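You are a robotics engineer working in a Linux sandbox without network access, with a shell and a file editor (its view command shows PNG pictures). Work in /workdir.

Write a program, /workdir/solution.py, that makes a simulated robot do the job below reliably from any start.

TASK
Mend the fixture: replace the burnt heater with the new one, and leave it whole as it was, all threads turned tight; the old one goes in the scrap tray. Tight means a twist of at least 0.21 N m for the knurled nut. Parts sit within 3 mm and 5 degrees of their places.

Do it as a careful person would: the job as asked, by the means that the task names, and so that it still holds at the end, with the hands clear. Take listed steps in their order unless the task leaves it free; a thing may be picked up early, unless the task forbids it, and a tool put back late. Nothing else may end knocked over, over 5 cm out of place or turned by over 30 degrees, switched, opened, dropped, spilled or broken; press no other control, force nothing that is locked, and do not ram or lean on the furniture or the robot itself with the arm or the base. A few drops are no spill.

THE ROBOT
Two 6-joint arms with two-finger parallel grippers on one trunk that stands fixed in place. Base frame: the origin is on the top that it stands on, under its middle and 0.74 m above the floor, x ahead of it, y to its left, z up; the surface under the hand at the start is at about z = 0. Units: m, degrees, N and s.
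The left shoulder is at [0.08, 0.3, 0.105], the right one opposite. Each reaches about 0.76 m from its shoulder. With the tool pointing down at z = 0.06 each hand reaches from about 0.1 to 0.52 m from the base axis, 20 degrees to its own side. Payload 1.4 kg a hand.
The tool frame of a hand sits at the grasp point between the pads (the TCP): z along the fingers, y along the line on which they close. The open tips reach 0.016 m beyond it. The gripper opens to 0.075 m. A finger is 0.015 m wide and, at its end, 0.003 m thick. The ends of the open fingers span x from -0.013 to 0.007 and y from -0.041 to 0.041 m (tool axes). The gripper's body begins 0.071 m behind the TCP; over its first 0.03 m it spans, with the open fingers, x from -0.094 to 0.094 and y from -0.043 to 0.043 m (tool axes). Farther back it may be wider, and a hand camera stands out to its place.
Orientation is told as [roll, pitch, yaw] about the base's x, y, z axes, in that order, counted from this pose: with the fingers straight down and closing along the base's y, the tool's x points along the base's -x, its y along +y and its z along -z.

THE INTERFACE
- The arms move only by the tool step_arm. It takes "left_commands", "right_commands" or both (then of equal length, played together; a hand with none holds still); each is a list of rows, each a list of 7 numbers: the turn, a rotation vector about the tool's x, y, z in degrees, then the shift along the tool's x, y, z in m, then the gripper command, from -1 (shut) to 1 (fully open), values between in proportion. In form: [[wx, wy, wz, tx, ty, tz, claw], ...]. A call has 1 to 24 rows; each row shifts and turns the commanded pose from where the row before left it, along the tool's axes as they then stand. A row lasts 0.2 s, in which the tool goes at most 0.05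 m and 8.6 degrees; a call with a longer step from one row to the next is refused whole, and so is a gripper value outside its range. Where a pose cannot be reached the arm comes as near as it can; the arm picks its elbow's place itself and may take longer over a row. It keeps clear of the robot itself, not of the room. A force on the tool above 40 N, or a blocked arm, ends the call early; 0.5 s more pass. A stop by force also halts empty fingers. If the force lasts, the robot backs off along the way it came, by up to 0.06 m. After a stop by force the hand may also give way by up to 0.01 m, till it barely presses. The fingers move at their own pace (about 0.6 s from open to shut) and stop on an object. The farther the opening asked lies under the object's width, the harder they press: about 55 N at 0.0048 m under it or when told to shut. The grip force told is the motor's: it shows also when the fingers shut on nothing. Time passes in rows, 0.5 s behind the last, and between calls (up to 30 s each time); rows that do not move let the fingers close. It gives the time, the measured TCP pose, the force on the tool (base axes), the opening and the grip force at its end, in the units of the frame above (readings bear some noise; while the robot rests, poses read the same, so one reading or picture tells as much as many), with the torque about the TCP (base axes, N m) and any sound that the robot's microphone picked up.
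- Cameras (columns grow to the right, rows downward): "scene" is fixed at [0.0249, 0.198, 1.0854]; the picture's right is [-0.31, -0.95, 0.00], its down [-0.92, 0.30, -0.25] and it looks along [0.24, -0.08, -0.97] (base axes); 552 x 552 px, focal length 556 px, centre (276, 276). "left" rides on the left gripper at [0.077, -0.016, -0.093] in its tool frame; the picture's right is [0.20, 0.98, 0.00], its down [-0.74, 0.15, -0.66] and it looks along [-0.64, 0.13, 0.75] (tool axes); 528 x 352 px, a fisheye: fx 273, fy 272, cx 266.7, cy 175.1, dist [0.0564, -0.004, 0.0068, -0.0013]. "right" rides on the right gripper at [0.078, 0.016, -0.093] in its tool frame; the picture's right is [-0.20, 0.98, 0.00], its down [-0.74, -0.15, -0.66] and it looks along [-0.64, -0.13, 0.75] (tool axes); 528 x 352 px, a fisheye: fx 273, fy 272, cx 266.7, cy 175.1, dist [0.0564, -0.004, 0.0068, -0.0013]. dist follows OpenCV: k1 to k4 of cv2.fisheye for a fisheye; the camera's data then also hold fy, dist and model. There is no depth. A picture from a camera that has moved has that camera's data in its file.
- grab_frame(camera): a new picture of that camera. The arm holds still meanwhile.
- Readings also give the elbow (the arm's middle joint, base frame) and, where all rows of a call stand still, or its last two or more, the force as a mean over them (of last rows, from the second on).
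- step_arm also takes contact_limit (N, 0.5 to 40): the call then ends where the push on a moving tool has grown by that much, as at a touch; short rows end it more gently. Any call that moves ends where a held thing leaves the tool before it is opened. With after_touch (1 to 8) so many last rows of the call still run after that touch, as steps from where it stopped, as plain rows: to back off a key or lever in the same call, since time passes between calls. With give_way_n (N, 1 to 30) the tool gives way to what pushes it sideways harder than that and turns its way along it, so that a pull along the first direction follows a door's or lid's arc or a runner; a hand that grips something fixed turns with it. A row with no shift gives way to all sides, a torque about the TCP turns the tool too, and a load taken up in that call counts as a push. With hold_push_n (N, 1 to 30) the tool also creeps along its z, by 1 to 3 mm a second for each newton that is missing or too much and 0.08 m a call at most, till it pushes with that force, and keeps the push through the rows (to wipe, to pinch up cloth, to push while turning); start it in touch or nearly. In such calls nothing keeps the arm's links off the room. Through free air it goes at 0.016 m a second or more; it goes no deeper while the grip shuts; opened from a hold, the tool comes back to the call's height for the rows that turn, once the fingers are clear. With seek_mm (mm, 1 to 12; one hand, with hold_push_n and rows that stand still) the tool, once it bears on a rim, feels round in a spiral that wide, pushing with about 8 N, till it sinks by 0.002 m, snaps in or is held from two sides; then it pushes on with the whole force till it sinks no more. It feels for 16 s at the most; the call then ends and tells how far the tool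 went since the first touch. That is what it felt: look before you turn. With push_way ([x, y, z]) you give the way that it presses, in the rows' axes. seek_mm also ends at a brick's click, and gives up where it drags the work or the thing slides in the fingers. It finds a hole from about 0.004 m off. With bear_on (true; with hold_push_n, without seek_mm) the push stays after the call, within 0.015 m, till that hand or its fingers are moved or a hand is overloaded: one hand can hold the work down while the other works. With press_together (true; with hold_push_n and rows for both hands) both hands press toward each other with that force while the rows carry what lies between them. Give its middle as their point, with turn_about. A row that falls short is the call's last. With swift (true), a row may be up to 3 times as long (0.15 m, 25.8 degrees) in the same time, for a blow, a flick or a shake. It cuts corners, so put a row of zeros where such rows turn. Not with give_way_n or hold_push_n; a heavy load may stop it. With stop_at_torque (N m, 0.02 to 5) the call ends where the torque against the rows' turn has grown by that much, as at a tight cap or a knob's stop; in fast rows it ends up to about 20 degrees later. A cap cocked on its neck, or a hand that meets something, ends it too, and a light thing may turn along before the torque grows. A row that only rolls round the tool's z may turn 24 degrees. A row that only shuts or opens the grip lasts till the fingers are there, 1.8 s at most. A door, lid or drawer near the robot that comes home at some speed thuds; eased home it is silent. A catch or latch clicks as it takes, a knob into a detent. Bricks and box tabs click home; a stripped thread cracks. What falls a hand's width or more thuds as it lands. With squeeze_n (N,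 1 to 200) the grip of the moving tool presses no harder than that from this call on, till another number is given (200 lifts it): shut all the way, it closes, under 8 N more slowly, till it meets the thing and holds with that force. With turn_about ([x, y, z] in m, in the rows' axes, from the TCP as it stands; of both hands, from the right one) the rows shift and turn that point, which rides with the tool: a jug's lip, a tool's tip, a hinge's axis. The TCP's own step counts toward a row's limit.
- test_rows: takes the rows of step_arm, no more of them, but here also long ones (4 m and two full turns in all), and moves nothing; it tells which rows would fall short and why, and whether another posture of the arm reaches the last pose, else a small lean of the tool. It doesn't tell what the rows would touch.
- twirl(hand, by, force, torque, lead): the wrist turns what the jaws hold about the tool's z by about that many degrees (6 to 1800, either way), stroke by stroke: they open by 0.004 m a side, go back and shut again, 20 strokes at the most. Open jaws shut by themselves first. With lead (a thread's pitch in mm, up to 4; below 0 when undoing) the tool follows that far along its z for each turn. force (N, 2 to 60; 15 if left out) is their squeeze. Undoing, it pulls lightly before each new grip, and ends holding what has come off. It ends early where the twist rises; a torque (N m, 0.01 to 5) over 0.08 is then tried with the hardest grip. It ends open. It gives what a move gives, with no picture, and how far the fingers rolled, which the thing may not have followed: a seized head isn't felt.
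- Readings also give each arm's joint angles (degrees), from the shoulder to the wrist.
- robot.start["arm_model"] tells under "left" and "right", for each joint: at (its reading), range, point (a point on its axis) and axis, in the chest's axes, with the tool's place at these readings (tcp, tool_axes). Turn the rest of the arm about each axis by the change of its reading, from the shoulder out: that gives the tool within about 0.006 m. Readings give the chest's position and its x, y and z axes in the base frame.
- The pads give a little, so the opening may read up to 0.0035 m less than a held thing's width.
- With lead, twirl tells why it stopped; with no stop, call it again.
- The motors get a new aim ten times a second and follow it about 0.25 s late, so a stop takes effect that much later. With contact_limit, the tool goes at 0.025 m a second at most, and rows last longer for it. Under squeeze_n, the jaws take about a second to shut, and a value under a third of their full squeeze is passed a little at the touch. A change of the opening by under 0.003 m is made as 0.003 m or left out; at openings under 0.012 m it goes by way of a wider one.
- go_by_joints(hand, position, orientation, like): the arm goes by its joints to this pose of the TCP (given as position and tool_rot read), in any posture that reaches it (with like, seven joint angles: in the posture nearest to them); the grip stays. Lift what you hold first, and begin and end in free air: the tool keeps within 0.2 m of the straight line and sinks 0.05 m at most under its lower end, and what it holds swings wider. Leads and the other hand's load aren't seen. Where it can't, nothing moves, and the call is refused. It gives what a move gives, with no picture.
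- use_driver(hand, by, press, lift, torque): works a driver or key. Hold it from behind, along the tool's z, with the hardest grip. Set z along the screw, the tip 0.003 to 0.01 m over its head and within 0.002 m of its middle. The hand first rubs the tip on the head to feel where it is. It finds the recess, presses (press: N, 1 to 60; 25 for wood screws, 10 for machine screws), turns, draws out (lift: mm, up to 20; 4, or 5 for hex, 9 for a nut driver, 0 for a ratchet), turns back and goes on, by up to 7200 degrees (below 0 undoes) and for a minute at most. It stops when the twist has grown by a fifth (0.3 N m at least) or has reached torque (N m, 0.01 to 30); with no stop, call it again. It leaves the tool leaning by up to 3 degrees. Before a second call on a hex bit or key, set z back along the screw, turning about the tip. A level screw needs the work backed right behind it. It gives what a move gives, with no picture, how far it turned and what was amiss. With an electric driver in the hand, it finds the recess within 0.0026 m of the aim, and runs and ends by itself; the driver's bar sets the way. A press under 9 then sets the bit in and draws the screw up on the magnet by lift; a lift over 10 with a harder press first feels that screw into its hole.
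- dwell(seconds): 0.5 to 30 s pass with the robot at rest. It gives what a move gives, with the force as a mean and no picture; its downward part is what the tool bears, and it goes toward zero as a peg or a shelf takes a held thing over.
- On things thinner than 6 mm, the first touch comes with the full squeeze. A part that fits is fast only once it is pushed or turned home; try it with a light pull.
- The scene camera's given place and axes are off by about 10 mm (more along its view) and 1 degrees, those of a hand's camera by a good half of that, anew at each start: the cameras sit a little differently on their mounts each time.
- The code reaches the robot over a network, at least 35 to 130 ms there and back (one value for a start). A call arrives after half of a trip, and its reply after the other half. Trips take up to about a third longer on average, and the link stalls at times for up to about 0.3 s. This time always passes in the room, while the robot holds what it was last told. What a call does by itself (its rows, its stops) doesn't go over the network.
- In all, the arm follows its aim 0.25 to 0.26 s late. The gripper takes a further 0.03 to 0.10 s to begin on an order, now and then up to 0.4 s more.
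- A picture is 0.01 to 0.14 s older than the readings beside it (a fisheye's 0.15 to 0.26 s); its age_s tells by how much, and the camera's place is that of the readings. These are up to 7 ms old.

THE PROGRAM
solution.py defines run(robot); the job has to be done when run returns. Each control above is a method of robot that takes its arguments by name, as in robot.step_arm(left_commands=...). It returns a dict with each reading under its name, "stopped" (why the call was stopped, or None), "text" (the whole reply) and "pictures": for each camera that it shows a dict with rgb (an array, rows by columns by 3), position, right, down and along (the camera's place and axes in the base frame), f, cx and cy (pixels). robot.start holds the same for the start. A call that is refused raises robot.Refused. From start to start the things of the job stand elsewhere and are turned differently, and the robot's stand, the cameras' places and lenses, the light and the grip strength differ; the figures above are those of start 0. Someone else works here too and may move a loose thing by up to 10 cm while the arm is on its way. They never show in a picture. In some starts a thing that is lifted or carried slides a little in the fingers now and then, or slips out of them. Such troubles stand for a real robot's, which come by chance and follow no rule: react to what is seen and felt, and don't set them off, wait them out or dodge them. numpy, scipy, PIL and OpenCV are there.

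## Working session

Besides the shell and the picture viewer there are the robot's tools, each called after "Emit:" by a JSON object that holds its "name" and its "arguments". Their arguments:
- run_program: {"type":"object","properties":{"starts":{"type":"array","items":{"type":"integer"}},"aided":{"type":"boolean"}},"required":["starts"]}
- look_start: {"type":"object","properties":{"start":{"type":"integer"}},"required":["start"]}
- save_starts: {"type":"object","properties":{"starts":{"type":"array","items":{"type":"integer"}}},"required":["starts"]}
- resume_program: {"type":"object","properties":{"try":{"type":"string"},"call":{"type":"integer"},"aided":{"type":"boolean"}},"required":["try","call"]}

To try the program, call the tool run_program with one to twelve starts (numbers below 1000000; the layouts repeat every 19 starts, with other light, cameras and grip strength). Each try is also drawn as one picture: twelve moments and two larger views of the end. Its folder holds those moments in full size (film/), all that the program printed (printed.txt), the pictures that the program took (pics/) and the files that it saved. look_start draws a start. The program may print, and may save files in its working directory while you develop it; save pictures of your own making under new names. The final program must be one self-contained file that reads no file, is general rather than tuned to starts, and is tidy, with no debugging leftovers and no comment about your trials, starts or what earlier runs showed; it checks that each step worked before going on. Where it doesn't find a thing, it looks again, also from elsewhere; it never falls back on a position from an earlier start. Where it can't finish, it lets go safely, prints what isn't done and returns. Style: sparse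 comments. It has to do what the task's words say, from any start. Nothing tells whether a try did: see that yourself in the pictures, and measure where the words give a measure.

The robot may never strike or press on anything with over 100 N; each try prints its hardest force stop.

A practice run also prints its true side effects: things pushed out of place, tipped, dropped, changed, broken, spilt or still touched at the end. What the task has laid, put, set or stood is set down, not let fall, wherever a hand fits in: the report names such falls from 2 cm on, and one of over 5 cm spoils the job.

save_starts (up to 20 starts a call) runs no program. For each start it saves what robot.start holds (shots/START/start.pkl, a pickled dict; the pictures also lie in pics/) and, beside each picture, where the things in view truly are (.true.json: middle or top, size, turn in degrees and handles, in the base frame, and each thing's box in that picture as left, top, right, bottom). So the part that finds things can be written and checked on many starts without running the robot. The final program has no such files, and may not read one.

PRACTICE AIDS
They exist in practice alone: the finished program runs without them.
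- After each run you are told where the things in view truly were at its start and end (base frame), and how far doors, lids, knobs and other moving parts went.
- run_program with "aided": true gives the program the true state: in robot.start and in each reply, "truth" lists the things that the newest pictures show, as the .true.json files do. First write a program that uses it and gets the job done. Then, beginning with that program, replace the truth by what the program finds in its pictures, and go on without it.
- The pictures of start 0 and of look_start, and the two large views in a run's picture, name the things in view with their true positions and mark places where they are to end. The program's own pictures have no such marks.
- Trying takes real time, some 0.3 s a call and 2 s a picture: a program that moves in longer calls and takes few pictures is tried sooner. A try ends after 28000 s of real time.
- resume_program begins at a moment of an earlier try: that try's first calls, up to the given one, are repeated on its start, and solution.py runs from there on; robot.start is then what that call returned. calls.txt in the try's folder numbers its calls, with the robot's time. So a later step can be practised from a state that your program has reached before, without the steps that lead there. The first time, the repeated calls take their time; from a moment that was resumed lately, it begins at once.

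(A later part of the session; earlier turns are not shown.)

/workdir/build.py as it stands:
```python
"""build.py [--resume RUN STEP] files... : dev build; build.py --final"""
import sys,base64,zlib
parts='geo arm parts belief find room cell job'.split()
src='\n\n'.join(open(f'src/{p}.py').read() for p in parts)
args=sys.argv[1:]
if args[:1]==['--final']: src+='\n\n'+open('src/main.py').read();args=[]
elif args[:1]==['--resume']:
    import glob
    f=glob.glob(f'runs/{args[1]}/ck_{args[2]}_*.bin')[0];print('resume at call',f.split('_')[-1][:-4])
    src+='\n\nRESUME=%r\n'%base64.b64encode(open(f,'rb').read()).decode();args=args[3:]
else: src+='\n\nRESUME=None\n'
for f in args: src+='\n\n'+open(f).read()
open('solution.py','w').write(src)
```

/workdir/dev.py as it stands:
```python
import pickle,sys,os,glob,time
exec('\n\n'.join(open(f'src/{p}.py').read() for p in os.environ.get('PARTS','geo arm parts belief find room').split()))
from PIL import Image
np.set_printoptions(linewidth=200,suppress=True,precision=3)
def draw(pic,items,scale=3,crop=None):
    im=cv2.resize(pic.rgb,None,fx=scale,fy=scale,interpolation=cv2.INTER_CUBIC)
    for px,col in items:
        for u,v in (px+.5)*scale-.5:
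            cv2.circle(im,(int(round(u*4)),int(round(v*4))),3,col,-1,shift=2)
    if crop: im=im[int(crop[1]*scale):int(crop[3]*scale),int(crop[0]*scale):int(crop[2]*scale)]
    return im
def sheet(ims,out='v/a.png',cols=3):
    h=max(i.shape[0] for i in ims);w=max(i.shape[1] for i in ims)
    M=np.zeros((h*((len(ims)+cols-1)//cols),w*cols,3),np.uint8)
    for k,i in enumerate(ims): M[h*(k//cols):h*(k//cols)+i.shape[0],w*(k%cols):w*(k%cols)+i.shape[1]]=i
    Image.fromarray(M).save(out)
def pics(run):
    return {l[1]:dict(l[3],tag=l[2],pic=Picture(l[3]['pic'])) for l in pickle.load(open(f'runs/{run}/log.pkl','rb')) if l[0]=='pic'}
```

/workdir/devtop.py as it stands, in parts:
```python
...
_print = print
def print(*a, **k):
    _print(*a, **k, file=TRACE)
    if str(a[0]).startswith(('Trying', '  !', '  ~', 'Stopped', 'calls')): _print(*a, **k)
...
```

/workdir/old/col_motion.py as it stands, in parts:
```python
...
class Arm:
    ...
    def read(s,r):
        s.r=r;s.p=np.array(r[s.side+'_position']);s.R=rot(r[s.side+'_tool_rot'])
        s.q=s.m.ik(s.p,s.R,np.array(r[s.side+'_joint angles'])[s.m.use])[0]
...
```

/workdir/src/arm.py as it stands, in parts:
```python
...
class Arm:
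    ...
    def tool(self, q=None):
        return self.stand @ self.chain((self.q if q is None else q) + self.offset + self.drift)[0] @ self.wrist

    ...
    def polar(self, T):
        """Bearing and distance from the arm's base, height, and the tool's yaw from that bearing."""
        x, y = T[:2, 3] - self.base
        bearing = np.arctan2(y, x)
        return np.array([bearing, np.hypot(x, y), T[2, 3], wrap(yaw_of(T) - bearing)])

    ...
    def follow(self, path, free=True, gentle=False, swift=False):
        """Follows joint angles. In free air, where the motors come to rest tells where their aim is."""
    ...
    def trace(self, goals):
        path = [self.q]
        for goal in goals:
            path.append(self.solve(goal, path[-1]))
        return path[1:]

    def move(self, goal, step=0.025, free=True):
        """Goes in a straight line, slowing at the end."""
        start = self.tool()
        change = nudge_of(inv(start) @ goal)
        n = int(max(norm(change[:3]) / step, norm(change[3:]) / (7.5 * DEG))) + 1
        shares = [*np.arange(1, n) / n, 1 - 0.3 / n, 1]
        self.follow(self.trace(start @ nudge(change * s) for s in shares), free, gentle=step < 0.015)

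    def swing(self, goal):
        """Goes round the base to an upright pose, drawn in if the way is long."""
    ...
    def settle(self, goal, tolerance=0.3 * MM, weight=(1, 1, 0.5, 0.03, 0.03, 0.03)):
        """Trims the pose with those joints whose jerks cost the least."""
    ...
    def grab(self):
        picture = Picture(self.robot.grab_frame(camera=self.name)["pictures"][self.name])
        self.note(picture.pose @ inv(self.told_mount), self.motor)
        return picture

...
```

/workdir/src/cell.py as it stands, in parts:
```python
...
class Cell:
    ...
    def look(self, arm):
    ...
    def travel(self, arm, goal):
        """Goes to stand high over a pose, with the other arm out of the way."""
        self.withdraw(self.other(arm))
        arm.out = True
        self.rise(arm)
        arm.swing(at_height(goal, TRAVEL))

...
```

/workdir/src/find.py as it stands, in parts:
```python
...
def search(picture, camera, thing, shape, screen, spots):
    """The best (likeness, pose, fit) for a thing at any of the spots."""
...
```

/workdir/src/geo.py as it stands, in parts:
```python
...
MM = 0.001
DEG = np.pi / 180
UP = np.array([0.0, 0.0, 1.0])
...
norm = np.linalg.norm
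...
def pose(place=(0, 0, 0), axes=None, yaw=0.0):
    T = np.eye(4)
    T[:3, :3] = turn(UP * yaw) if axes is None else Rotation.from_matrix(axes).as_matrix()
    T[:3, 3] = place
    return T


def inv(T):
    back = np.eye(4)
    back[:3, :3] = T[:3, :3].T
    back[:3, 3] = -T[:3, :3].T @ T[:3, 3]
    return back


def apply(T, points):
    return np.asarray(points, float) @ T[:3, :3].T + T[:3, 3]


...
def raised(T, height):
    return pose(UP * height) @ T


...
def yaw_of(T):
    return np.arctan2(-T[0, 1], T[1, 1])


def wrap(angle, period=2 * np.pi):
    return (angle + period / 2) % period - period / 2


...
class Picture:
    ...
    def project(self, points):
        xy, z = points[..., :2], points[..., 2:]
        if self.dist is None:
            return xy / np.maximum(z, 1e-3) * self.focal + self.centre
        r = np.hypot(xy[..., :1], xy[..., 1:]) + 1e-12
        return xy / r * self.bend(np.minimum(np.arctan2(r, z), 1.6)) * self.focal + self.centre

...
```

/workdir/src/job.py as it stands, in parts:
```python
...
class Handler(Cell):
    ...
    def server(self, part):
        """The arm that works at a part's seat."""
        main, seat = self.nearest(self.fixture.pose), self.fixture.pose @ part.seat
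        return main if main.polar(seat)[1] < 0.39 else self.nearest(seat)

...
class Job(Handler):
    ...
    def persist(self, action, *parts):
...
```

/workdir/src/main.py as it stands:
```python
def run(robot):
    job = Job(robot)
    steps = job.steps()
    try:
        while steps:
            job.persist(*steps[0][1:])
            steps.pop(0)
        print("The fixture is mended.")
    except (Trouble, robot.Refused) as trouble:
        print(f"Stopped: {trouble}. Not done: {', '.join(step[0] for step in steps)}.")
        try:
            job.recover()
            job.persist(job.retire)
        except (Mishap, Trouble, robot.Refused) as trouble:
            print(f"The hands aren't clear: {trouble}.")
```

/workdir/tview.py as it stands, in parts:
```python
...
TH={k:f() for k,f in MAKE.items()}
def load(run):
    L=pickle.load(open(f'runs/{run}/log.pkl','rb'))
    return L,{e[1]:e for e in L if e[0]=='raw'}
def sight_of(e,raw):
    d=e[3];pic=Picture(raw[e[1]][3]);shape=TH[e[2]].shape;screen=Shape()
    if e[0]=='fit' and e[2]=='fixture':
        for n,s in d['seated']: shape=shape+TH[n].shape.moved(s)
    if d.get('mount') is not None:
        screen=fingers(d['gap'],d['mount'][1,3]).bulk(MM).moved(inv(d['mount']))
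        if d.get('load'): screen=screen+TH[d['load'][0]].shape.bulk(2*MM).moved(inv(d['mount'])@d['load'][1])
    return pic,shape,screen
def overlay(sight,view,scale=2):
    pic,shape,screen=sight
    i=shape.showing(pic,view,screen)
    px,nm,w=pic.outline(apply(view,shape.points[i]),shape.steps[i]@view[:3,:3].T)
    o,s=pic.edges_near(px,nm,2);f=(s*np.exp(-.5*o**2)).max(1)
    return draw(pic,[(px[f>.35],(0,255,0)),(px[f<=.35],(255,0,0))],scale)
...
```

```bash
cd /workdir && python3 - <<'E'
import os
exec(open('tview.py').read().split("if __name__")[0])
L,raw=load('017_start31')
for e in L:
    if e[0]=='fit' and e[2]=='fixture' and e[3]['load'] and e[3]['load'][0]=='nut' and e[1]>400 and e[1]<700:
        d=e[3];tool=d['camera']@inv(d['mount']);nut=inv(d['pose'])@tool@d['load'][1]
        c=apply(nut,[0,0,.012])/MM
        t=[t for t in d['truth'] if 'nut' in t['name'] and t['centre'][2]>0.105]
        if t: 
            tc=(np.array(t[0]['centre'])-[.35,.05,0])/MM
            print(e[1],'believed',c,'tilt %.0f'%(np.arccos(nut[2,2])/DEG),'true',[-tc[1].round(),tc[0].round(),tc[2]],t[0]['tilt'],'fixture yaw %.0f'%(yaw_of(d['pose'])/DEG))
E
python3 tview.py 017_start31:571:fixture 017_start31:571:nut 017_start31:587:fixture 017_start31:587:nut
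```

```text
461 believed [-77.508  -3.218 149.157] tilt 7 true [np.float64(77.0), np.float64(3.0), np.float64(148.0)] 7 fixture yaw 91
463 believed [-78.514   2.272 121.371] tilt 3 true [np.float64(78.0), np.float64(-2.0), np.float64(121.0)] 3 fixture yaw 91
469 believed [-79.414  -0.824 111.217] tilt 2 true [np.float64(79.0), np.float64(1.0), np.float64(111.0)] 2 fixture yaw 91
563 believed [ 78.707  -0.972 149.168] tilt 1 true [np.float64(-78.0), np.float64(1.0), np.float64(149.0)] 1 fixture yaw 91
565 believed [ 79.93   -1.156 122.476] tilt 0 true [np.float64(-80.0), np.float64(2.0), np.float64(122.0)] 1 fixture yaw 91
571 believed [ 79.651  -0.994 109.401] tilt 1 true [np.float64(-79.0), np.float64(1.0), np.float64(110.0)] 1 fixture yaw 91
581 believed [ 80.479  -3.106 121.922] tilt 24 true [np.float64(-79.0), np.float64(2.0), np.float64(122.0)] 1 fixture yaw 91
587 believed [ 79.996  -1.421 113.384] tilt 0 true [np.float64(-79.0), np.float64(1.0), np.float64(113.0)] 24 fixture yaw 91
596 believed [ 79.632  -0.821 123.487] tilt 0 true [np.float64(-79.0), np.float64(0.0), np.float64(123.0)] 24 fixture yaw 91
598 believed [ 79.59   -1.281 113.029] tilt 0 true [np.float64(-79.0), np.float64(1.0), np.float64(113.0)] 24 fixture yaw 91
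608 believed [ 78.589  -2.789 122.722] tilt 0 true [np.float64(-78.0), np.float64(2.0), np.float64(122.0)] 24 fixture yaw 91
614 believed [ 79.232  -1.763 111.329] tilt 0 true [np.float64(-79.0), np.float64(1.0), np.float64(111.0)] 25 fixture yaw 91
626 believed [ 82.491  -2.97  147.088] tilt 24 true [np.float64(-82.0), np.float64(2.0), np.float64(147.0)] 1 fixture yaw 91
628 believed [ 80.671  -3.008 122.621] tilt 1 true [np.float64(-80.0), np.float64(2.0), np.float64(122.0)] 24 fixture yaw 91
631 believed [ 79.054  -1.308 112.212] tilt 1 true [np.float64(-79.0), np.float64(1.0), np.float64(112.0)] 25 fixture yaw 91
640 believed [ 79.354  -1.867 119.91 ] tilt 0 true [np.float64(-79.0), np.float64(1.0), np.float64(118.99999999999999)] 24 fixture yaw 91
646 believed [ 79.534  -1.332 112.672] tilt 0 true [np.float64(-79.0), np.float64(1.0), np.float64(112.0)] 24 fixture yaw 91
656 believed [ 77.78   -3.233 123.041] tilt 1 true [np.float64(-78.0), np.float64(3.0), np.float64(122.0)] 24 fixture yaw 91
660 believed [ 79.279  -1.27  111.094] tilt 0 true [np.float64(-79.0), np.float64(1.0), np.float64(111.0)] 24 fixture yaw 91
670 believed [ 77.748  -1.161 123.011] tilt 1 true [np.float64(-78.0), np.float64(1.0), np.float64(122.0)] 24 fixture yaw 91
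676 believed [ 79.552  -2.104 111.516] tilt 1 true [np.float64(-79.0), np.float64(1.0), np.float64(111.0)] 24 fixture yaw 91
688 believed [ 83.357  -2.261 148.764] tilt 24 true [np.float64(-82.0), np.float64(2.0), np.float64(148.0)] 1 fixture yaw 91
690 believed [ 80.439  -3.198 121.089] tilt 1 true [np.float64(-80.0), np.float64(3.0), np.float64(121.0)] 24 fixture yaw 91
696 believed [ 79.532  -1.679 112.361] tilt 1 true [np.float64(-79.0), np.float64(1.0), np.float64(112.0)] 25 fixture yaw 91
```

View /workdir/v/a.png

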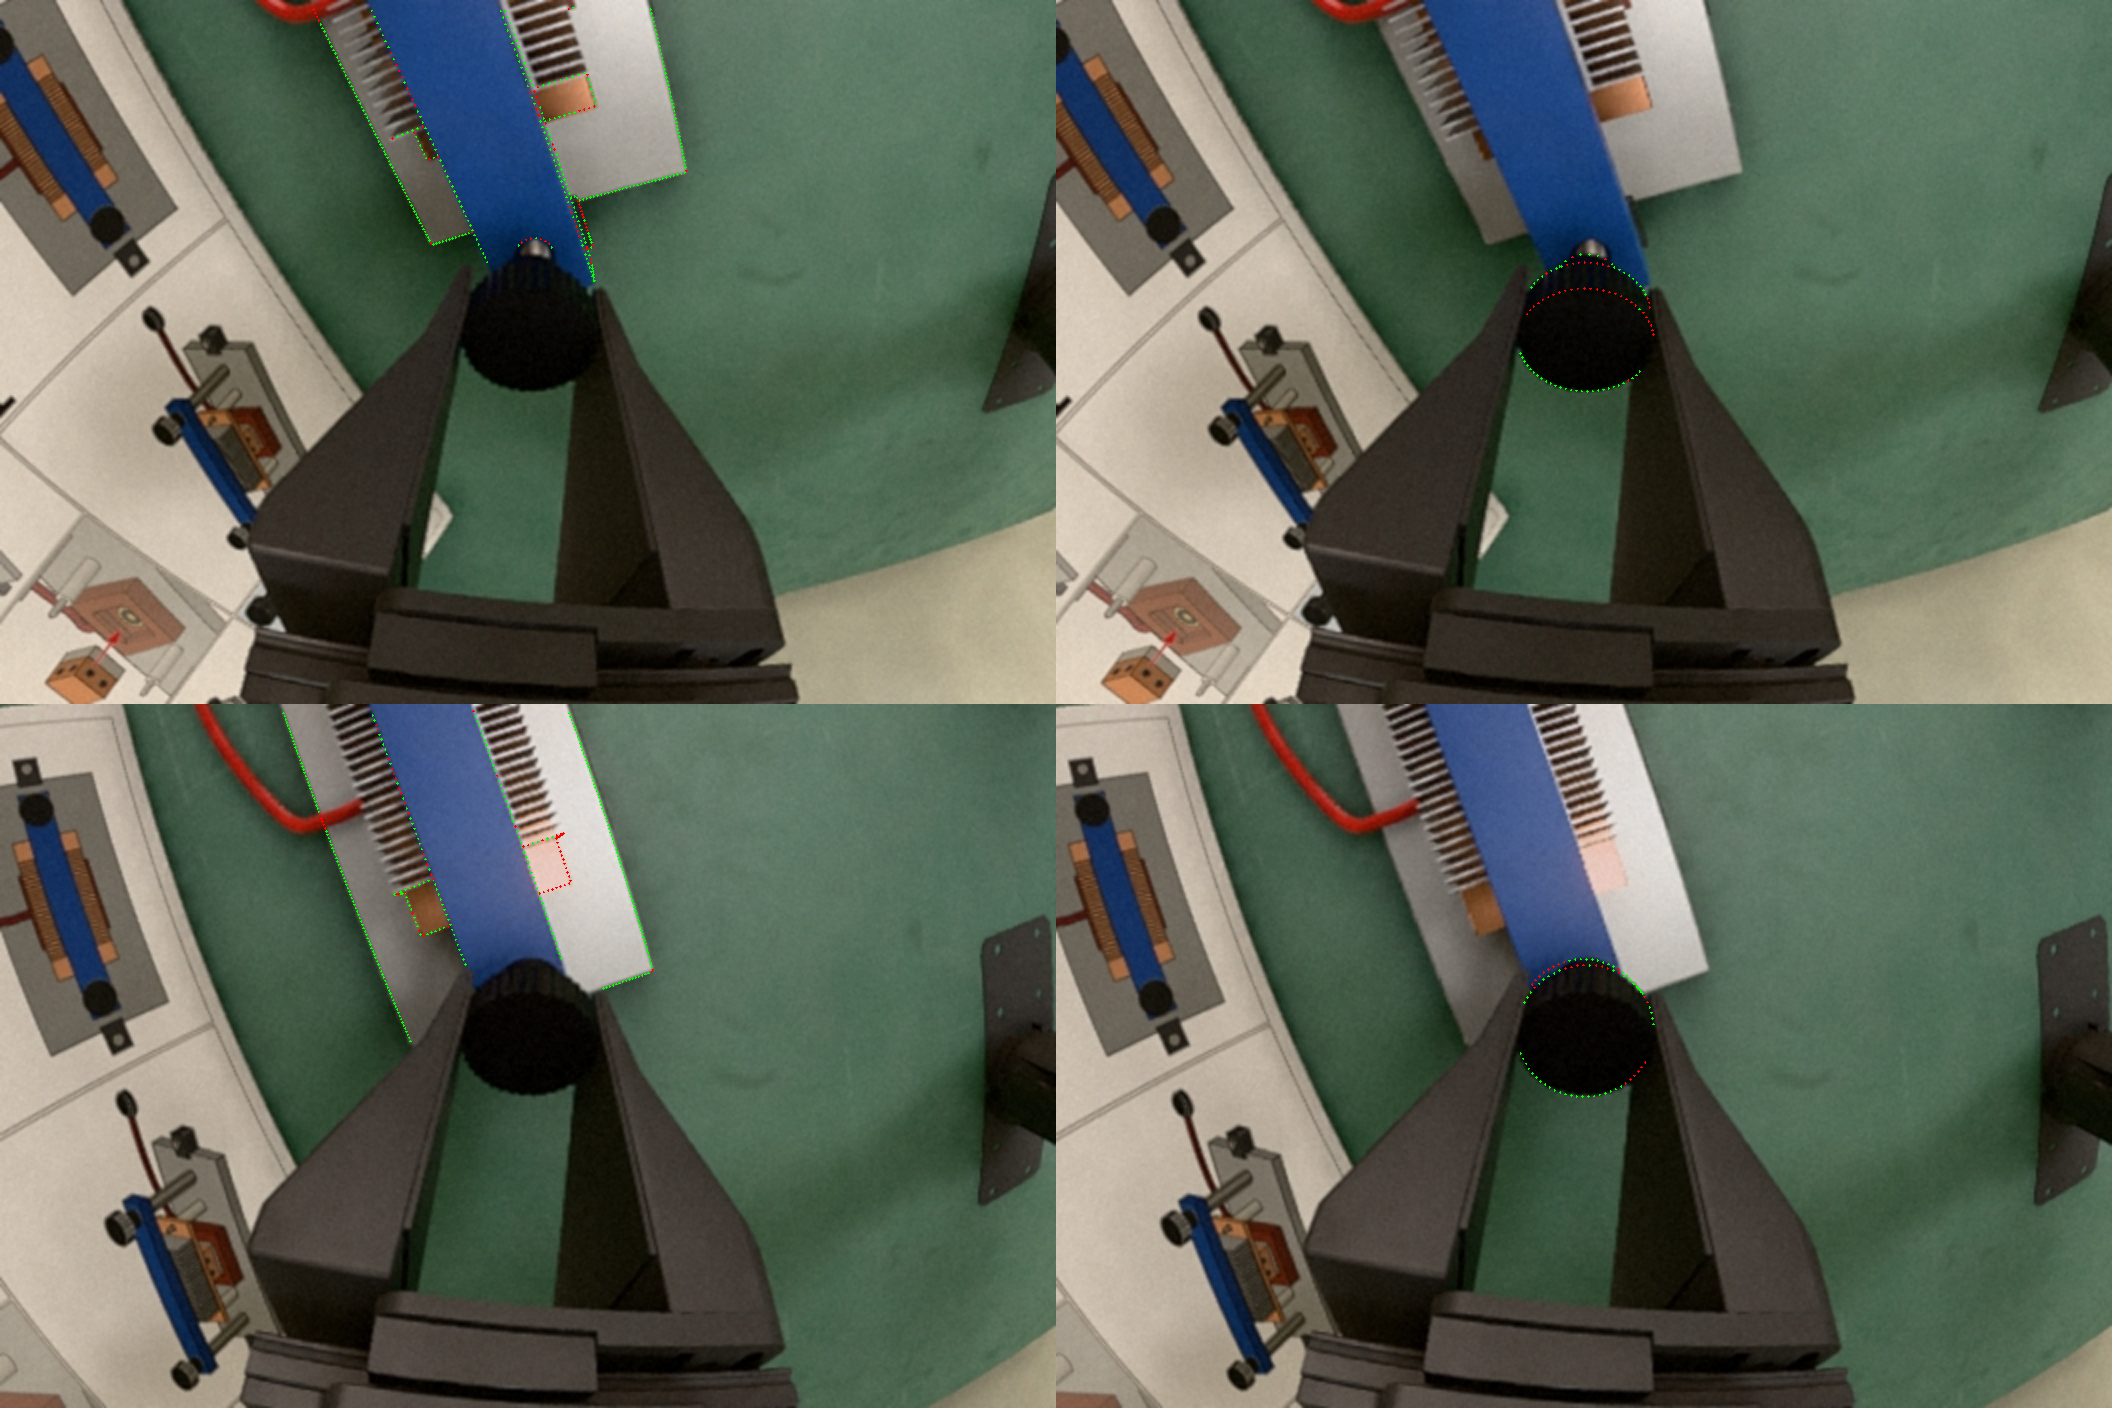

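```bash
cd /workdir && cat > thold.py <<'E'
import glob,re,sys,numpy as np
for f in sorted(sum((glob.glob(f'runs/{r}_*/trace.txt') for r in sys.argv[1:]),[])):
    last=None;name='nut'
    for l in open(f):
        m=re.search(r'TAKE (.*) |UNSCREW',l)
        if m: last=None;name=m.group(1) or 'nut'
        m=re.search(r'(\d+) hold (\S+) \[(.*?)\] \[(.*?)\]',l)
        if m:
            p=np.array(m.group(3).split(),float);r=np.array(m.group(4).split(),float)
            if (last is not None and np.abs(p-last).max()>1.2) or abs(r).max()>2.5: print(f[5:-10],m.group(1),name,m.group(2),last,'->',p,r)
            last=p
E
python3 thold.py 016 017; awk '/STEP 6/,/STEP 7/' runs/017_start51/trace.txt | cut -c1-190 | grep -v "fixture seen\|settled" | head -70
```

```text
016_start19 230 load bar 0.82/155 [-1.2  0.1 16.8] -> [ 0.3 -0.1 16.4] [-0.2 -0.1  0. ]
016_start19 367 new heater 0.50/71 [-1.   0.2 28.1] -> [-1.5 -0.1 30.8] [-0.  -1.1 -0.1]
016_start20 376 new heater 0.48/77 [-0.2 -0.1 27.5] -> [-1.1 -0.2 31.4] [-0.1  0.   0. ]
016_start21 259 heat sink 0.50/160 [ 0.2  0.  23.1] -> [-1.1  0.2 28.3] [ 0.1 -3.5 -0.4]
016_start25 236 load bar 0.67/147 [-2.9 -0.  17.1] -> [-2.7 -0.  19.3] [-0.4 -0.4  0.3]
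016_start25 406 heat sink 0.48/174 [-0.8 -0.4 25. ] -> [ 0.4 -0.3 24.2] [ 0.   0.8 -0.4]
016_start29 372 heat sink 0.46/160 [ 0.8  0.2 24.2] -> [-0.6  0.4 26.2] [-0.2 -0.7 -0. ]
016_start29 523 heat sink 0.61/153 [-0.2 -0.  25.2] -> [-0.3 -0.1 29.6] [ 0.3 -3.7  0.1]
016_start32 234 load bar 0.65/132 [ 0.5  0.  16.4] -> [ 0.4 -0.1 17.6] [-0.  -0.9 -0.1]
016_start33 458 load bar 0.70/158 [-2.5 -0.2 16.4] -> [-2.5 -0.1 19.7] [-0.8 -0.1  0.3]
016_start34 109 nut 0.50/63 None -> [ 0.4 -0.1 22.1] [ 0.1  3.3 -0. ]
016_start34 402 heat sink 0.51/149 [ 0.1 -0.3 24.4] -> [-0.6 -0.3 28.1] [ 0.1 -2.5  0.1]
016_start34 436 load bar 0.72/156 [-0.6  0.1 18. ] -> [ 1.3  0.  17.1] [-0.3 -0.1 -0. ]
017_start22 213 load bar 0.70/139 [ 0.2  0.1 17.1] -> [-0.6 -0.5 18.8] [ 0.7 -1.1 -0.4]
017_start24 280 heat sink 0.51/162 [ 0.2  0.1 24.2] -> [-0.9  0.1 28.3] [ 0.2 -2.5  0.1]
017_start31 111 nut 0.52/69 None -> [ 1.3 -0.1 21.5] [0.1 4.7 0. ]
017_start31 313 burnt heater 0.67/84 [-0.8  0.1 27.4] -> [-1.6 -0.  29.5] [ 0.1 -2.3  0. ]
017_start31 581 nut 0.53/58 [ 0.5  0.1 22. ] -> [-6.4 -0.4 21.4] [ -0.  -24.3   0. ]
017_start35 336 heat sink 0.39/170 [-1.3 -0.  25.3] -> [ 0.1  0.2 24.6] [ 0.   1.5 -0.1]
017_start36 359 heat sink 0.43/169 [-0.1  0.  23.9] -> [-1.8 -0.3 27.3] [ 0.3 -2.6 -0.6]
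017_start37 214 load bar 0.60/139 [-0.4 -0.1 17.3] -> [-0.5 -0.5 24.5] [ 0.3 -2.1 -0. ]
017_start37 352 heat sink 0.44/153 [ 0.3  0.  23. ] -> [-0.6  0.1 28.4] [-0.1 -2.8  0.1]
017_start37 393 load bar 0.69/139 [-0.  -0.4 17.9] -> [-0.5 -0.3 20.2] [0.1 0.  0.2]
017_start40 285 burnt heater 0.51/68 [ 1.5  0.  28.1] -> [ 0.6  0.1 30.5] [-0.  -1.8  0. ]
017_start40 524 load bar 0.66/169 [ 1.5  0.  17.9] -> [ 3.1  0.1 17.7] [-0.2 -0.4  0.1]
017_start51 236 load bar 0.73/150 [ 0.8  0.2 17.2] -> [-1.  -0.8 19.8] [ 1.3 -1.1 -0.5]
017_start51 417 new heater 0.55/79 [ 0.6  1.3 28.2] -> [-0.1  1.2 26.5] [-0.2 -0.4 -0.1]
017_start51 475 new heater 0.54/77 [-0.9  0.9 27.1] -> [-1.2  0.8 29.4] [-0.1 -0.3  0. ]
017_start51 556 load bar 0.70/147 [-0.6 -0.8 19.5] -> [ 1.1  0.  16.6] [0.3 1.3 0.6]
017_start54 240 heat sink 0.72/164 [ 0.5 -0.1 24.5] -> [-1.   0.2 29.6] [-0.4 -3.8  0.5]
017_start54 336 heat sink 0.41/164 [-0.6  0.1 25.1] -> [-1.3  0.3 31.1] [-0.1 -2.1  0.1]
017_start54 374 load bar 0.78/140 [ 0.5 -0.  18.2] -> [ 0.1 -0.1 20. ] [ 0.  -0.3 -0. ]
017_start56 247 heat sink 0.61/177 [ 0.3  0.2 24.1] -> [-0.5 -0.  27.1] [ 0.2 -2.2 -0. ]
STEP 6 put in the new heater
317 586s TAKE new heater right
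    319 r new heater seen 0.62/59 d [ 0.9  0.1 -0. ] [ 0.  -0.   0.9] at [ -1.7  -2.8 159.1] v 1.0
    321 r new heater seen 0.53/94 d [ 0.   0.2 -0.2] [ 0.  -0.   1.6] at [ 0.8  1.4 57.5] v 0.6
    325 r new heater seen 0.49/111 d [-0.1  0.2  0.2] [ 0.   0.  -1.1] at [ 1.   2.1 28.6] v 0.6
    332 contact move err [-0.1 -0.  -1.6] [0.4 0.6 0. ] z 37.9
    334 hold 0.51/78 [-0.7  0.2 27.3] [ 0.2 -0.4  0. ]
334 609s INSERT new heater
    337 hold 0.55/78 [-0.9  0.1 27.5] [-0.1 -0.1 -0. ]
    339 hold 0.54/78 [-0.9  0.2 27.4] [-0.   0.1  0.1]
    345 hold 0.52/78 [-0.8  0.  27.3] [ 0.3 -0.   0.1]
    350 contact move err [ 0.1 -0.5  0.9] [-0.  -0.6  0.1] z 48.2
    351 contact move err [-0.4 -0.5  3.6] [-0.1 -0.5 -0. ] z 44.9
351 638s LET GO new heater
    356 SEAT new heater ['0.44/66', '0.52/67'] [-0.5  3.   2.3  1.   1.3 -0.5] expected rise 0.0 [([0.299, -0.251, 0.032], -180.0, 0)]
Trying again: the new heater doesn't sit right
358 647s TAKE new heater right
    368 contact move err [-0.6 -0.  -2.1] [-0.1  0.3 -0. ] z 64.8
    370 hold 0.53/78 [-0.2  0.9 27.1] [-0.9 -0.1 -0.2]
370 661s INSERT new heater
    373 hold 0.50/79 [-0.4  0.9 27.4] [-0.5  0.  -0.1]
    375 hold 0.58/78 [-1.2  0.9 27.8] [-0.1 -0.7 -0. ]
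    377 hold 0.63/76 [-1.9  0.8 28.1] [-0.1 -0.6 -0. ]
    382 contact move err [-0.4  0.6  0.3] [0.1 0.2 0.2] z 48.5
    383 contact move err [-0.4  0.4  5.1] [0.1 0.1 0.2] z 47.3
383 682s LET GO new heater
    388 SEAT new heater ['0.38/63', '0.49/62'] [-0.   3.   3.6  1.2  3.5 -1.6] expected rise 0.0 [([0.3, -0.25, 0.032], -180.0, 0)]
Trying again: the new heater doesn't sit right
390 691s TAKE new heater right
    404 contact move err [ 1.1  0.3 -2.7] [-0.   0.   0.1] z 66.4
    406 hold 0.47/80 [ 0.7  1.1 27.8] [-1.1  0.3 -0. ]
406 711s INSERT new heater
    409 hold 0.46/81 [ 0.7  1.2 28. ] [-0.   0.2  0. ]
    411 hold 0.46/79 [ 0.6  1.3 28.2] [0.2 0.  0. ]
    417 hold 0.55/79 [-0.1  1.2 26.5] [-0.2 -0.4 -0.1]
    422 contact move err [0.7 0.9 9. ] [ 0.5 -0.5  0.2] z 55.5
    425 contact move err [-1.2 -1.8 -0.4] [-0.3  0.1  0.2] z 60.0
    427 hold 0.52/79 [-0.4  1.  26.7] [ 0.5 -0.2 -0.1]
    433 hold 0.53/78 [-0.7  0.8 26.9] [ 0.5 -0.2 -0. ]
    438 contact move err [-1.8 -0.   1.6] [ 0.   0.2 -0.1] z 48.5
    439 contact move err [-1.8  0.1  7.4] [ 0.1  0.2 -0.1] z 48.2
    440 contact move err [-2.8 -1.6 -2.3] [-0.3  0.7 -0.1] z 58.6
    442 hold 0.55/78 [-0.6  0.9 26.9] [-0.  0.  0.]
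    448 hold 0.53/78 [-0.8  0.7 27. ] [-0.  0. -0.]
    453 contact move err [-1.1 -0.2  0.9] [-0.1  0.  -0.2] z 48.0
    454 contact move err [-1.2  0.   6.4] [-0.1 -0.  -0.1] z 47.5
    455 contact move err [-0.9 -0.5 -0.3] [-0.1  0.3  0.1] z 60.7
    457 hold 0.57/78 [-0.7  0.8 27.1] [-0.3  0.1  0. ]
    463 hold 0.57/78 [-0.9  0.9 27.1] [-0.4 -0.  -0.1]
    468 contact move err [2.3 0.3 8. ] [-0.2 -1.  -0.1] z 55.1
    471 contact move err [ 0.2 -0.1  0.9] [ 0.  -0.1 -0.3] z 62.1
Trying again: the new heater doesn't go in
473 819s INSERT new heater
    475 hold 0.54/77 [-1.2  0.8 29.4] [-0.1 -0.3  0. ]
    477 hold 0.55/76 [-1.8  0.7 29.7] [ 0.1 -0.6  0. ]
    483 hold 0.58/75 [-2.3  0.6 30. ] [-0.1 -0.4 -0. ]
    488 contact move err [2.1 1.1 5.7] [ 0.3 -1.   0.1] z 55.8
    491 contact move err [ 0.9 -0.2  4.1] [ 0.  -0.1  0.2] z 48.2
491 849s LET GO new heater
    496 SEAT new heater ['0.41/63', '0.44/65'] [-0.3  0.4  0.7  0.   0.2 -0.1] expected rise 0.0 [([0.301, -0.251, 0.032], 180.0, 0)]
STEP 7 put in the heat sink
```

```bash
cd /workdir && cat > tzoom.py <<'E'
exec(open('tview.py').read().split("if __name__")[0])
ims=[];C={}
for a in sys.argv[1:]:
    run,call,name=a.split(':')
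    if run not in C: C[run]=load(run)
    L,raw=C[run]
    e=[e for e in L if e[0] in('fit','hold') and e[1]==int(call) and name in e[2]][-1]
    s=sight_of(e,raw);v=e[3]['view'];im=overlay(s,v,4)
    c=s[0].project(apply(v,UP*TH[e[2]].size[2]/2))*4
    x,y=np.clip(c-220,0,np.array(im.shape[1::-1])-440).astype(int)
    ims.append(im[y:y+440,x:x+440])
sheet(ims,cols=4)
E
python3 tzoom.py 017_start51:345:heater 017_start51:356:heater 017_start51:377:heater 017_start51:388:heater 017_start51:411:heater 017_start51:417:heater 017_start51:457:heater 017_start51:483:heater; awk '/INSERT new heater/,/STEP 7/' runs/017_start40/trace.txt | cut -c1-150 | grep -v "fixture seen\|settled" | head -40
```

```text
363 655s INSERT new heater
    366 hold 0.49/79 [ 1.8  0.1 28.9] [-0.5 -0.1  0. ]
    368 hold 0.57/71 [ 2.1  0.  28.4] [-0.4 -0.  -0.1]
    374 hold 0.69/72 [ 2.3  0.1 28.1] [-0.1 -0.1 -0. ]
    378 contact move err [-2.8  1.3  4.1] [-0.1  0.  -0.1] z 52.2
    381 contact move err [-2.3  1.6 -2.3] [ 0.3  0.3 -0.1] z 59.7
    383 hold 0.64/71 [ 2.5  0.  27.8] [-0.3 -0.  -0.1]
    389 hold 0.71/72 [ 2.7  0.1 27.5] [-0.2 -0.  -0.1]
    394 contact move err [-1.2  1.3  4.6] [ 0.1 -0.  -0.4] z 52.1
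    397 contact move err [-1.2 -0.6  1.1] [ 0.1  0.2 -0.1] z 62.5
    399 hold 0.66/72 [ 2.7  0.1 27.4] [-0.  -0.1 -0.1]
    403 hold 0.70/72 [ 2.8  0.  27.3] [ 0.2 -0.1 -0.1]
    405 contact move err [-0.6  1.   4.9] [-0.2 -0.   0. ] z 52.2
    408 contact move err [ 0.9 -0.   0.3] [ 0.1  0.2 -0. ] z 61.6
    410 hold 0.63/72 [ 2.8  0.1 27.2] [-0.2  0.  -0. ]
    416 hold 0.71/72 [ 2.9  0.1 27.1] [-0.2  0.   0. ]
    421 contact move err [-0.5 -1.2  4.5] [-0.4  0.3  0.2] z 51.6
    424 contact move err [ 1.   0.2 -0.4] [ 0.2 -0.   0.2] z 60.7
Trying again: the new heater doesn't go in
426 769s INSERT new heater
    428 hold 0.56/72 [ 2.7  0.1 27.4] [-0.2 -0.  -0. ]
    430 hold 0.65/72 [ 2.8  0.2 27.3] [ 0.1  0.  -0. ]
    433 hold 0.69/72 [ 2.8  0.2 27.3] [-0.1 -0.   0. ]
    437 contact move err [-0.6 -0.8  4.6] [-0.4 -0.3 -0.5] z 51.8
    440 contact move err [-1.  -0.   0.8] [ 0.1 -0.3 -0.4] z 62.0
    442 hold 0.65/72 [ 2.8  0.1 27.2] [ 0.1  0.  -0. ]
    448 hold 0.65/72 [ 2.8  0.1 27.2] [ 0.2 -0.   0. ]
    453 contact move err [-0.1  0.1 -0.2] [-0.1  0.3 -0.3] z 47.0
    454 contact move err [0.1 0.  4.1] [-0.   0.3 -0.3] z 45.3
454 815s LET GO new heater
    459 SEAT new heater ['0.41/57', '0.41/57'] [ 0.2  0.1  0.  -0.3 -0.1 -0.3] expected rise 0.0 [([0.3, 0.1, 0.032], 179.0, 0)]
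STEP 7 put in the heat sink
```

View /workdir/v/a.png

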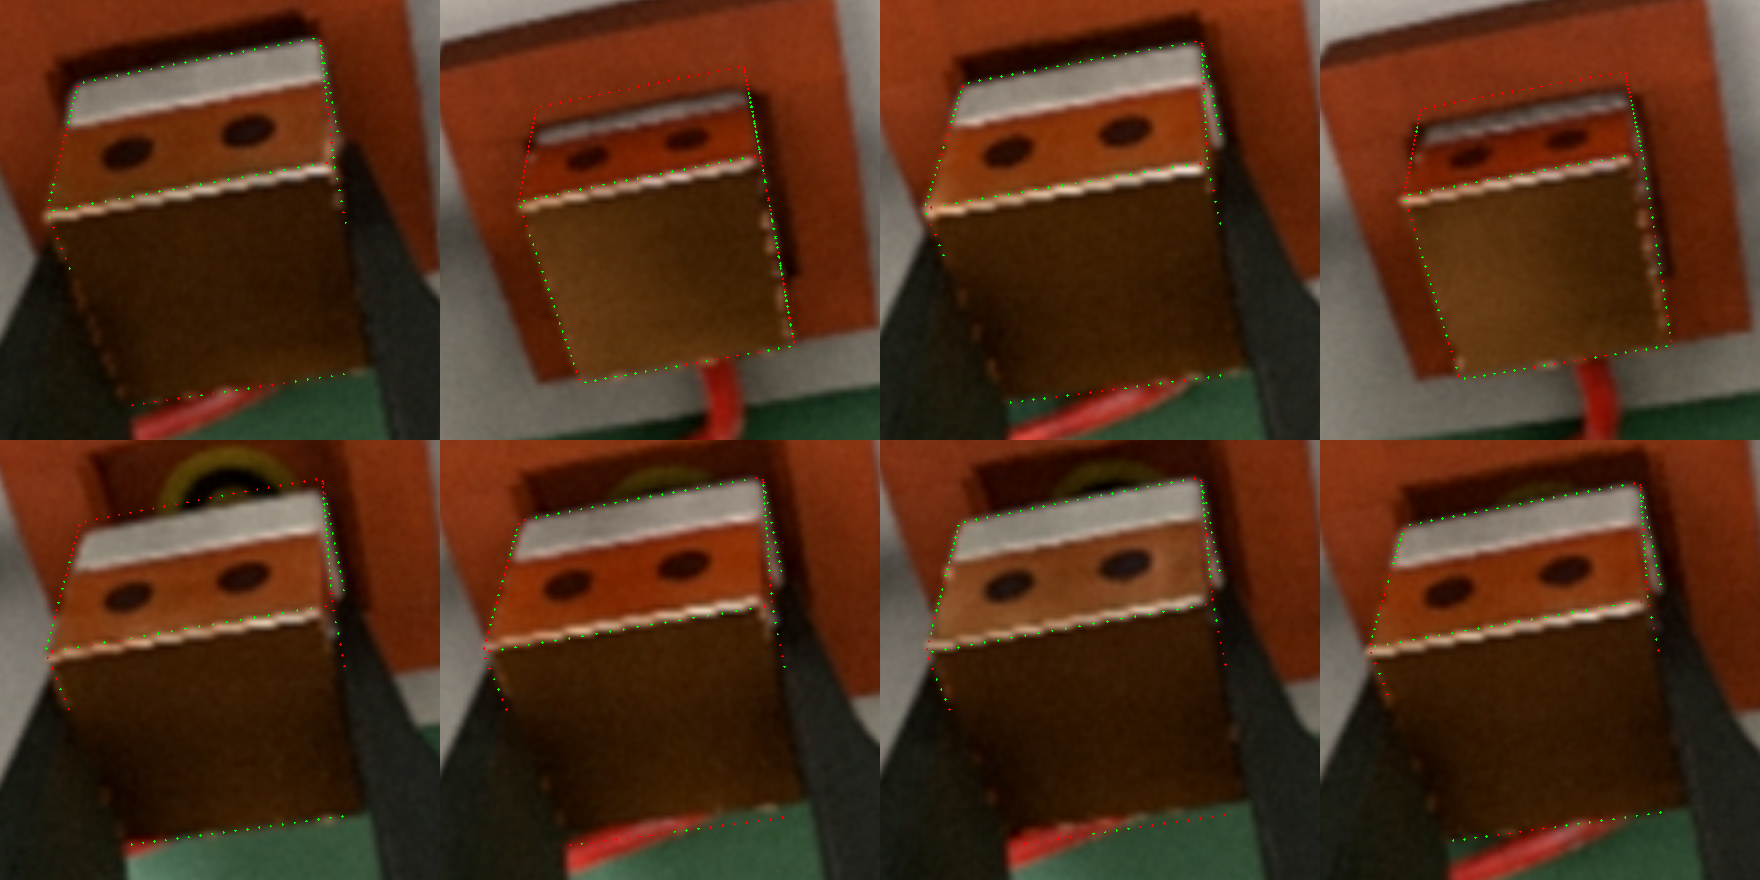

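```bash
cd /workdir && cat > tgather.py <<'E'
"""collects held-part pictures with true hold"""
exec(open('tview.py').read().split("if __name__")[0])
import glob
out=[]
KEY={'nut':'nut','load bar':'bar','heat sink':'sink','burnt heater':'burnt','new heater':'new heater'}
for f in sorted(sum((glob.glob(f'runs/{r}_*/log.pkl') for r in sys.argv[2:]),[])):
    run=f.split('/')[1];L,raw=load(run)
    t0=next(e for e in L if e[0]=='fit' and e[3]['truth'] and any('bar' in t['name'] for t in e[3]['truth']))[3]
    b=[t for t in t0['truth'] if 'bar' in t['name']][0]
    for e in L:
        if e[0]=='fit' and e[2]=='fixture' and e[3]['load'] and e[3]['found']>.38:
            d=e[3];F=pose([*b['centre'][:2],0],yaw=b['yaw']*DEG)
            if abs(wrap(yaw_of(F)-yaw_of(d['pose'])))>1: F=F@pose(yaw=np.pi)
            tool=F@inv(d['pose'])@d['camera']@inv(d['mount']);name,hold=d['load']
            mid=apply(tool@hold,UP*TH[name].size[2]/2)
            ts=[t for t in d['truth'] if KEY[name] in t['name'] and norm(mid-t['centre'])<.02]
            if not ts: continue
            t=ts[0];c=np.array(t['centre'])+(UP*.0005 if 'bar' in name else 0)
            out.append(dict(run=run,call=e[1],name=name,hold=hold,true=apply(inv(tool),c),tilt=t['tilt'],tool=tool,near=norm(tool[:2,3]-F[:2,3])<.1,pic=raw[e[1]][3],gap=d['gap'],mount=d['mount']))
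pickle.dump(out,open(sys.argv[1],'wb'));print(len(out))
E
python3 tgather.py H.pkl 016 017; cat > terr.py <<'E'
exec(open('tview.py').read().split("if __name__")[0])
H=pickle.load(open('H.pkl','rb'))
np.set_printoptions(precision=1,suppress=True,linewidth=200)
for n in TH:
    E=np.array([(apply(h['hold'],UP*TH[n].size[2]/2)-h['true'])/MM for h in H if h['name']==n and h['near']])
    if len(E): print(n,len(E),'mean',E.mean(0),'sd',E.std(0),'max',abs(E).max(0))
for h in H:
    if h['name']=='new heater' and h['run'] in('017_start40','017_start51') and h['near'] and h['call']%2: print(h['run'],h['call'],apply(h['hold'],UP*.014)/MM,h['true']/MM,h['tilt'])
E
python3 terr.py
```

```text
774
nut 255 mean [-0.  -0.1 -0.3] sd [0.6 0.5 0.6] max [1.8 1.2 1.9]
load bar 97 mean [-0.2 -0.1 -0.2] sd [0.9 0.4 0.8] max [2.5 0.9 1.9]
heat sink 85 mean [ 0.3 -0.  -0.4] sd [0.5 0.4 0.6] max [2.1 1.  1.8]
burnt heater 23 mean [-0.1 -0.1  0.3] sd [0.4 0.3 0.4] max [1.  0.6 1. ]
new heater 95 mean [-0.2  0.1  0.1] sd [1.  0.4 1.3] max [3.3 1.1 3.7]
017_start40 383 [ 2.6  0.  13.8] [ 3.4 -0.1 13.6] 1
017_start40 389 [ 2.8  0.  13.5] [ 3.1  0.  13. ] 1
017_start40 399 [ 2.9  0.  13.4] [ 2.9 -0.3 12. ] 2
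017_start40 403 [ 3.   0.  13.3] [ 3.   0.3 12.7] 2
017_start40 433 [ 3.   0.  13.3] [ 3.4 -0.1 12.9] 1
017_start51 337 [-0.8  0.1 13.5] [-0.7 -0.6 13.4] 0
017_start51 339 [-0.8  0.2 13.4] [-0.1  0.2 13.2] 1
017_start51 345 [-0.7  0.1 13.3] [-0.5 -0.2 12.6] 0
017_start51 373 [-0.3  0.6 13.4] [-1.6 -0.  14.9] 2
017_start51 375 [-1.   0.6 13.8] [-1.5 -0.1 15.8] 1
017_start51 377 [-1.5  0.4 14.2] [-2.4  0.2 15.4] 0
017_start51 409 [ 0.6  0.9 14. ] [-2.4  0.5 16.6] 2
017_start51 411 [ 0.4  1.1 14.2] [-2.5  0.6 15.9] 2
017_start51 417 [-0.1  0.9 12.5] [-2.1 -0.2 16.2] 2
017_start51 427 [-0.4  0.8 12.7] [-2.   0.4 16.4] 1
017_start51 433 [-0.6  0.8 12.9] [-2.1  0.4 15.7] 1
017_start51 457 [-0.7  0.7 13.1] [-1.7 -0.4 16.6] 1
017_start51 463 [-0.8  0.7 13.1] [-2.2 -0.2 16.4] 1
017_start51 475 [-1.1  0.5 15.4] [-1.7  0.4 16.7] 2
017_start51 477 [-1.6  0.5 15.7] [-2.2 -0.  16.1] 1
017_start51 483 [-1.9  0.4 16. ] [-2.4  0.  16.2] 0
```

```bash
cd /workdir && cat > exp5.py <<'E'
def ring(arm, centre, radii, n=10):
    path = [pose([r * np.cos(a), r * np.sin(a), 0]) @ centre for r in radii for a in np.arange(n) * 2 * np.pi / n]
    arm.follow(arm.trace([*path, centre]), free=False)
def work(job, name):
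    part = {6: job.new, 7: job.sink, 8: job.bar, 9: job.nuts[0], 10: job.nuts[1]}[int(name)]
    arm = job.server(part); job.persist(job.fetch, arm, part)
    twists = np.arange(0, 2 * np.pi - 0.01, part.period or 15 * DEG)
    rolls = [arm.polar(job.fixture.pose @ part.seat @ pose(yaw=twist) @ inv(part.hold))[3] for twist in twists]
    part.seat = part.seat @ pose(yaw=twists[np.argmin(np.abs(np.array(rolls) - (95 * DEG if part in job.nuts else 0)))])
    goal = lambda h, off=(0, 0): pose([*off, 0]) @ raised(job.fixture.pose @ part.seat @ inv(part.hold), h)
    at = lambda: (inv(job.fixture.pose @ part.seat) @ arm.tool() @ part.hold)[:3, 3]
    weight = (1, 1, 0.3, 0.02, 0.02, 0.02 + 0.3 * part.size[0])
    job.travel(arm, goal(0)); job.look(arm)
    for k in range(6):
      for method in ('old', 'light', 'seek'):
        off = 3 * MM * np.array([np.cos(k * 1.05), np.sin(k * 1.05)])
        arm.move(goal(part.entry + 0.014), 0.012); job.look(arm)
        arm.move(goal(part.entry + 0.004, off), 0.005); arm.settle(goal(part.entry + 0.004, off), weight=weight)
        arm.move(goal(part.entry - 0.004, off), 0.003, free=False)
        res = [at() / MM]
        if at()[2] > part.entry - 0.003:
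            if method == 'old':
                for r in (1.2, 2.2):
                    ring(arm, goal(part.entry - 0.006, off), [r * MM]); res.append(at() / MM)
            elif method == 'light':
                for r in (2.5, 4, 5.5):
                    ring(arm, goal(part.entry - 0.004, off), [r * MM]); res.append(at() / MM)
                    if at()[2] < part.entry - 0.003: break
            else:
                reply = R.step_arm(**{arm.name + '_commands': [[0, 0, 0, 0, 0, 0, -1]] * 3}, hold_push_n=6, seek_mm=5)
                arm.grab(); arm.aim = arm.motor; res.append(at() / MM)
                if k < 2: _print([l for l in reply['text'].split('\n') if not l.startswith(('t:', 'left', 'right', 'chest'))])
        arm.move(pose(UP * -0.005) @ arm.tool(), 0.003, free=False); res.append(at() / MM)
        _print(method, k, 'IN' if at()[2] < part.entry - 0.004 else 'out', *res, 'hold', part.hold[:3, 3] / MM)
        arm.move(raised(arm.tool(), part.entry + 0.012 - at()[2]), 0.004, free=False)
        arm.swing(goal(part.entry + 0.04))
E
python3 build.py --resume 017_start40 6 devtop.py exp5.py
```

```text
resume at call 344
```

Emit:
{"name": "resume_program", "arguments": {"try": "017_start40", "call": 344, "aided": true}}

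```text
start 40: the program ran to its end; ended at 1154 s after 247 calls; force stops 0; side effects: mend new is still touched; picture: runs/018_start40/film.png
truly, at the start (base frame, m): new heater middle [0.132, -0.037, 0.014], turned 103.0 degrees; sample heat sink middle [0.3, 0.1, 0.059], turned -90.0 degrees; load bar middle [0.3, 0.1, 0.079], turned -90.0 degrees; knurled nut middle [0.3, 0.18, 0.097], turned -90.0 degrees; knurled nut middle [0.3, 0.02, 0.097], turned -90.0 degrees; mend scrap top [0.35, -0.155, 0.004], turned -90.0 degrees; fixture leaflet middle [0.511, 0.162, 0.133], turned -84.0 degrees; wipe carton middle [0.565, -0.34, 0.055], turned -94.0 degrees; scrap tray middle [0.35, -0.155, 0.014], turned -90.0 degrees; solder spool middle [0.59, 0.59, 0.02], turned -70.0 degrees
truly, at the end (base frame, m): new heater middle [0.308, 0.096, 0.059], turned 180.0 degrees; sample heat sink middle [0.368, 0.458, 0.014], turned 30.0 degrees; load bar middle [0.178, 0.122, 0.006], turned -91.0 degrees; knurled nut middle [0.267, 0.389, 0.012], turned -50.0 degrees; knurled nut middle [0.277, 0.312, 0.012], turned -50.0 degrees; burnt heater middle [0.352, -0.155, 0.018], turned -90.0 degrees; mend scrap top [0.35, -0.155, 0.004], turned -90.0 degrees; fixture leaflet middle [0.511, 0.162, 0.133], turned -84.0 degrees; scrap tray middle [0.35, -0.155, 0.014], turned -90.0 degrees; wipe carton middle [0.565, -0.34, 0.055], turned -94.0 degrees
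old 0 out [ 1.4 -2.4  7.4] [ 0.5 -3.3  7.1] [-0.  -3.3  7.2] [ 0.1 -3.1  7.1] hold [ 0.6  0.2 27.2]
light 0 IN [-0.3 -1.6  4.3] [-0.2 -1.5 -0.3] hold [ 0.9  0.2 26.8]
['the left tool went since the first touch: [0.0011, 0.0003, 0.0008]']
seek 0 out [ 0.9 -3.7  7.8] [-0.2 -3.5  7.6] [-0.2 -3.6  6.9] hold [ 1.   0.3 26.7]
old 1 out [ 0.1 -6.1  7. ] [-0.3 -7.   6.4] [-0.7 -5.8  6.6] [-0.3 -6.1  6.5] hold [ 1.1  0.2 26.5]
light 1 out [ 3.1 -1.7  8.1] [ 3.  -2.5  7.7] [ 3.5 -4.   7.8] [ 0.6 -3.8  8.3] [ 1.1 -3.2  7.8] hold [ 1.2  0.2 26.4]
['the left tool went since the first touch: [0.0009, 0.0002, 0.0009]']
seek 1 IN [ 2.1 -1.3  7. ] [ 0.2 -1.7  0.2] [ 0.3 -1.5 -0.9] hold [ 1.2  0.2 26.2]
old 2 out [ 0.1 -3.4  7.7] [-0.4 -3.1  7.7] [-0.4 -3.3  8. ] [-0.5 -3.5  7.7] hold [ 1.3  0.1 26. ]
light 2 IN [3.2 0.8 8.1] [1.  0.7 7.5] [ 0.1 -0.1  3. ] [ 0.2 -0.7  0.1] hold [ 1.4  0.1 26. ]
seek 2 out [3.1 1.4 8.5] [3.5 0.9 7.9] [3.6 1.  7.5] hold [ 1.4  0.2 25.9]
old 3 out [-3.2 -0.9  7.2] [-3.3 -1.8  6.8] [-3.2 -1.9  6.8] [-3.  -2.1  6.8] hold [ 1.3  0.1 25.9]
light 3 out [-0.4  4.1  8. ] [-1.   3.1  7.8] [-0.5  3.6  8.1] [-4.6  4.3  8. ] [-4.7  4.4  7.9] hold [ 1.3  0.2 25.9]
seek 3 IN [-0.5  0.7  6.3] [-1.3 -0.2 -0.6] [-1.4 -0.4 -1.1] hold [ 1.3  0.2 25.9]
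old 4 out [-4.3  0.2  7.7] [-4.8 -0.1  7.2] [-4.3  0.1  7.2] [-3.5 -0.1  6.2] hold [ 1.3  0.1 25.9]
light 4 IN [-2.1  2.8  7.4] [-2.8  1.8  7.5] [-1.5  0.6  1.8] [-1.4  0.6  0.1] hold [ 1.2  0.2 26. ]
seek 4 out [-2.2  2.6  7.7] [-0.4  1.8  6.4] [-0.4  2.1  5.8] hold [ 1.2  0.2 25.9]
old 5 out [-3.4 -2.3  8.1] [-3.7 -2.7  7.5] [-4.1 -2.9  7.8] [-3.9 -2.6  7.6] hold [ 1.2  0.1 25.9]
light 5 IN [-1.2 -0.6  3.4] [-0.6 -0.2  0.3] hold [ 1.1  0.2 26. ]
seek 5 out [-2.6 -1.7  8.2] [-3.  -2.1  7.8] [-3.2 -2.3  6.7] hold [ 1.1  0.1 26. ]
calls 591 sim 1154.0 real 503
```

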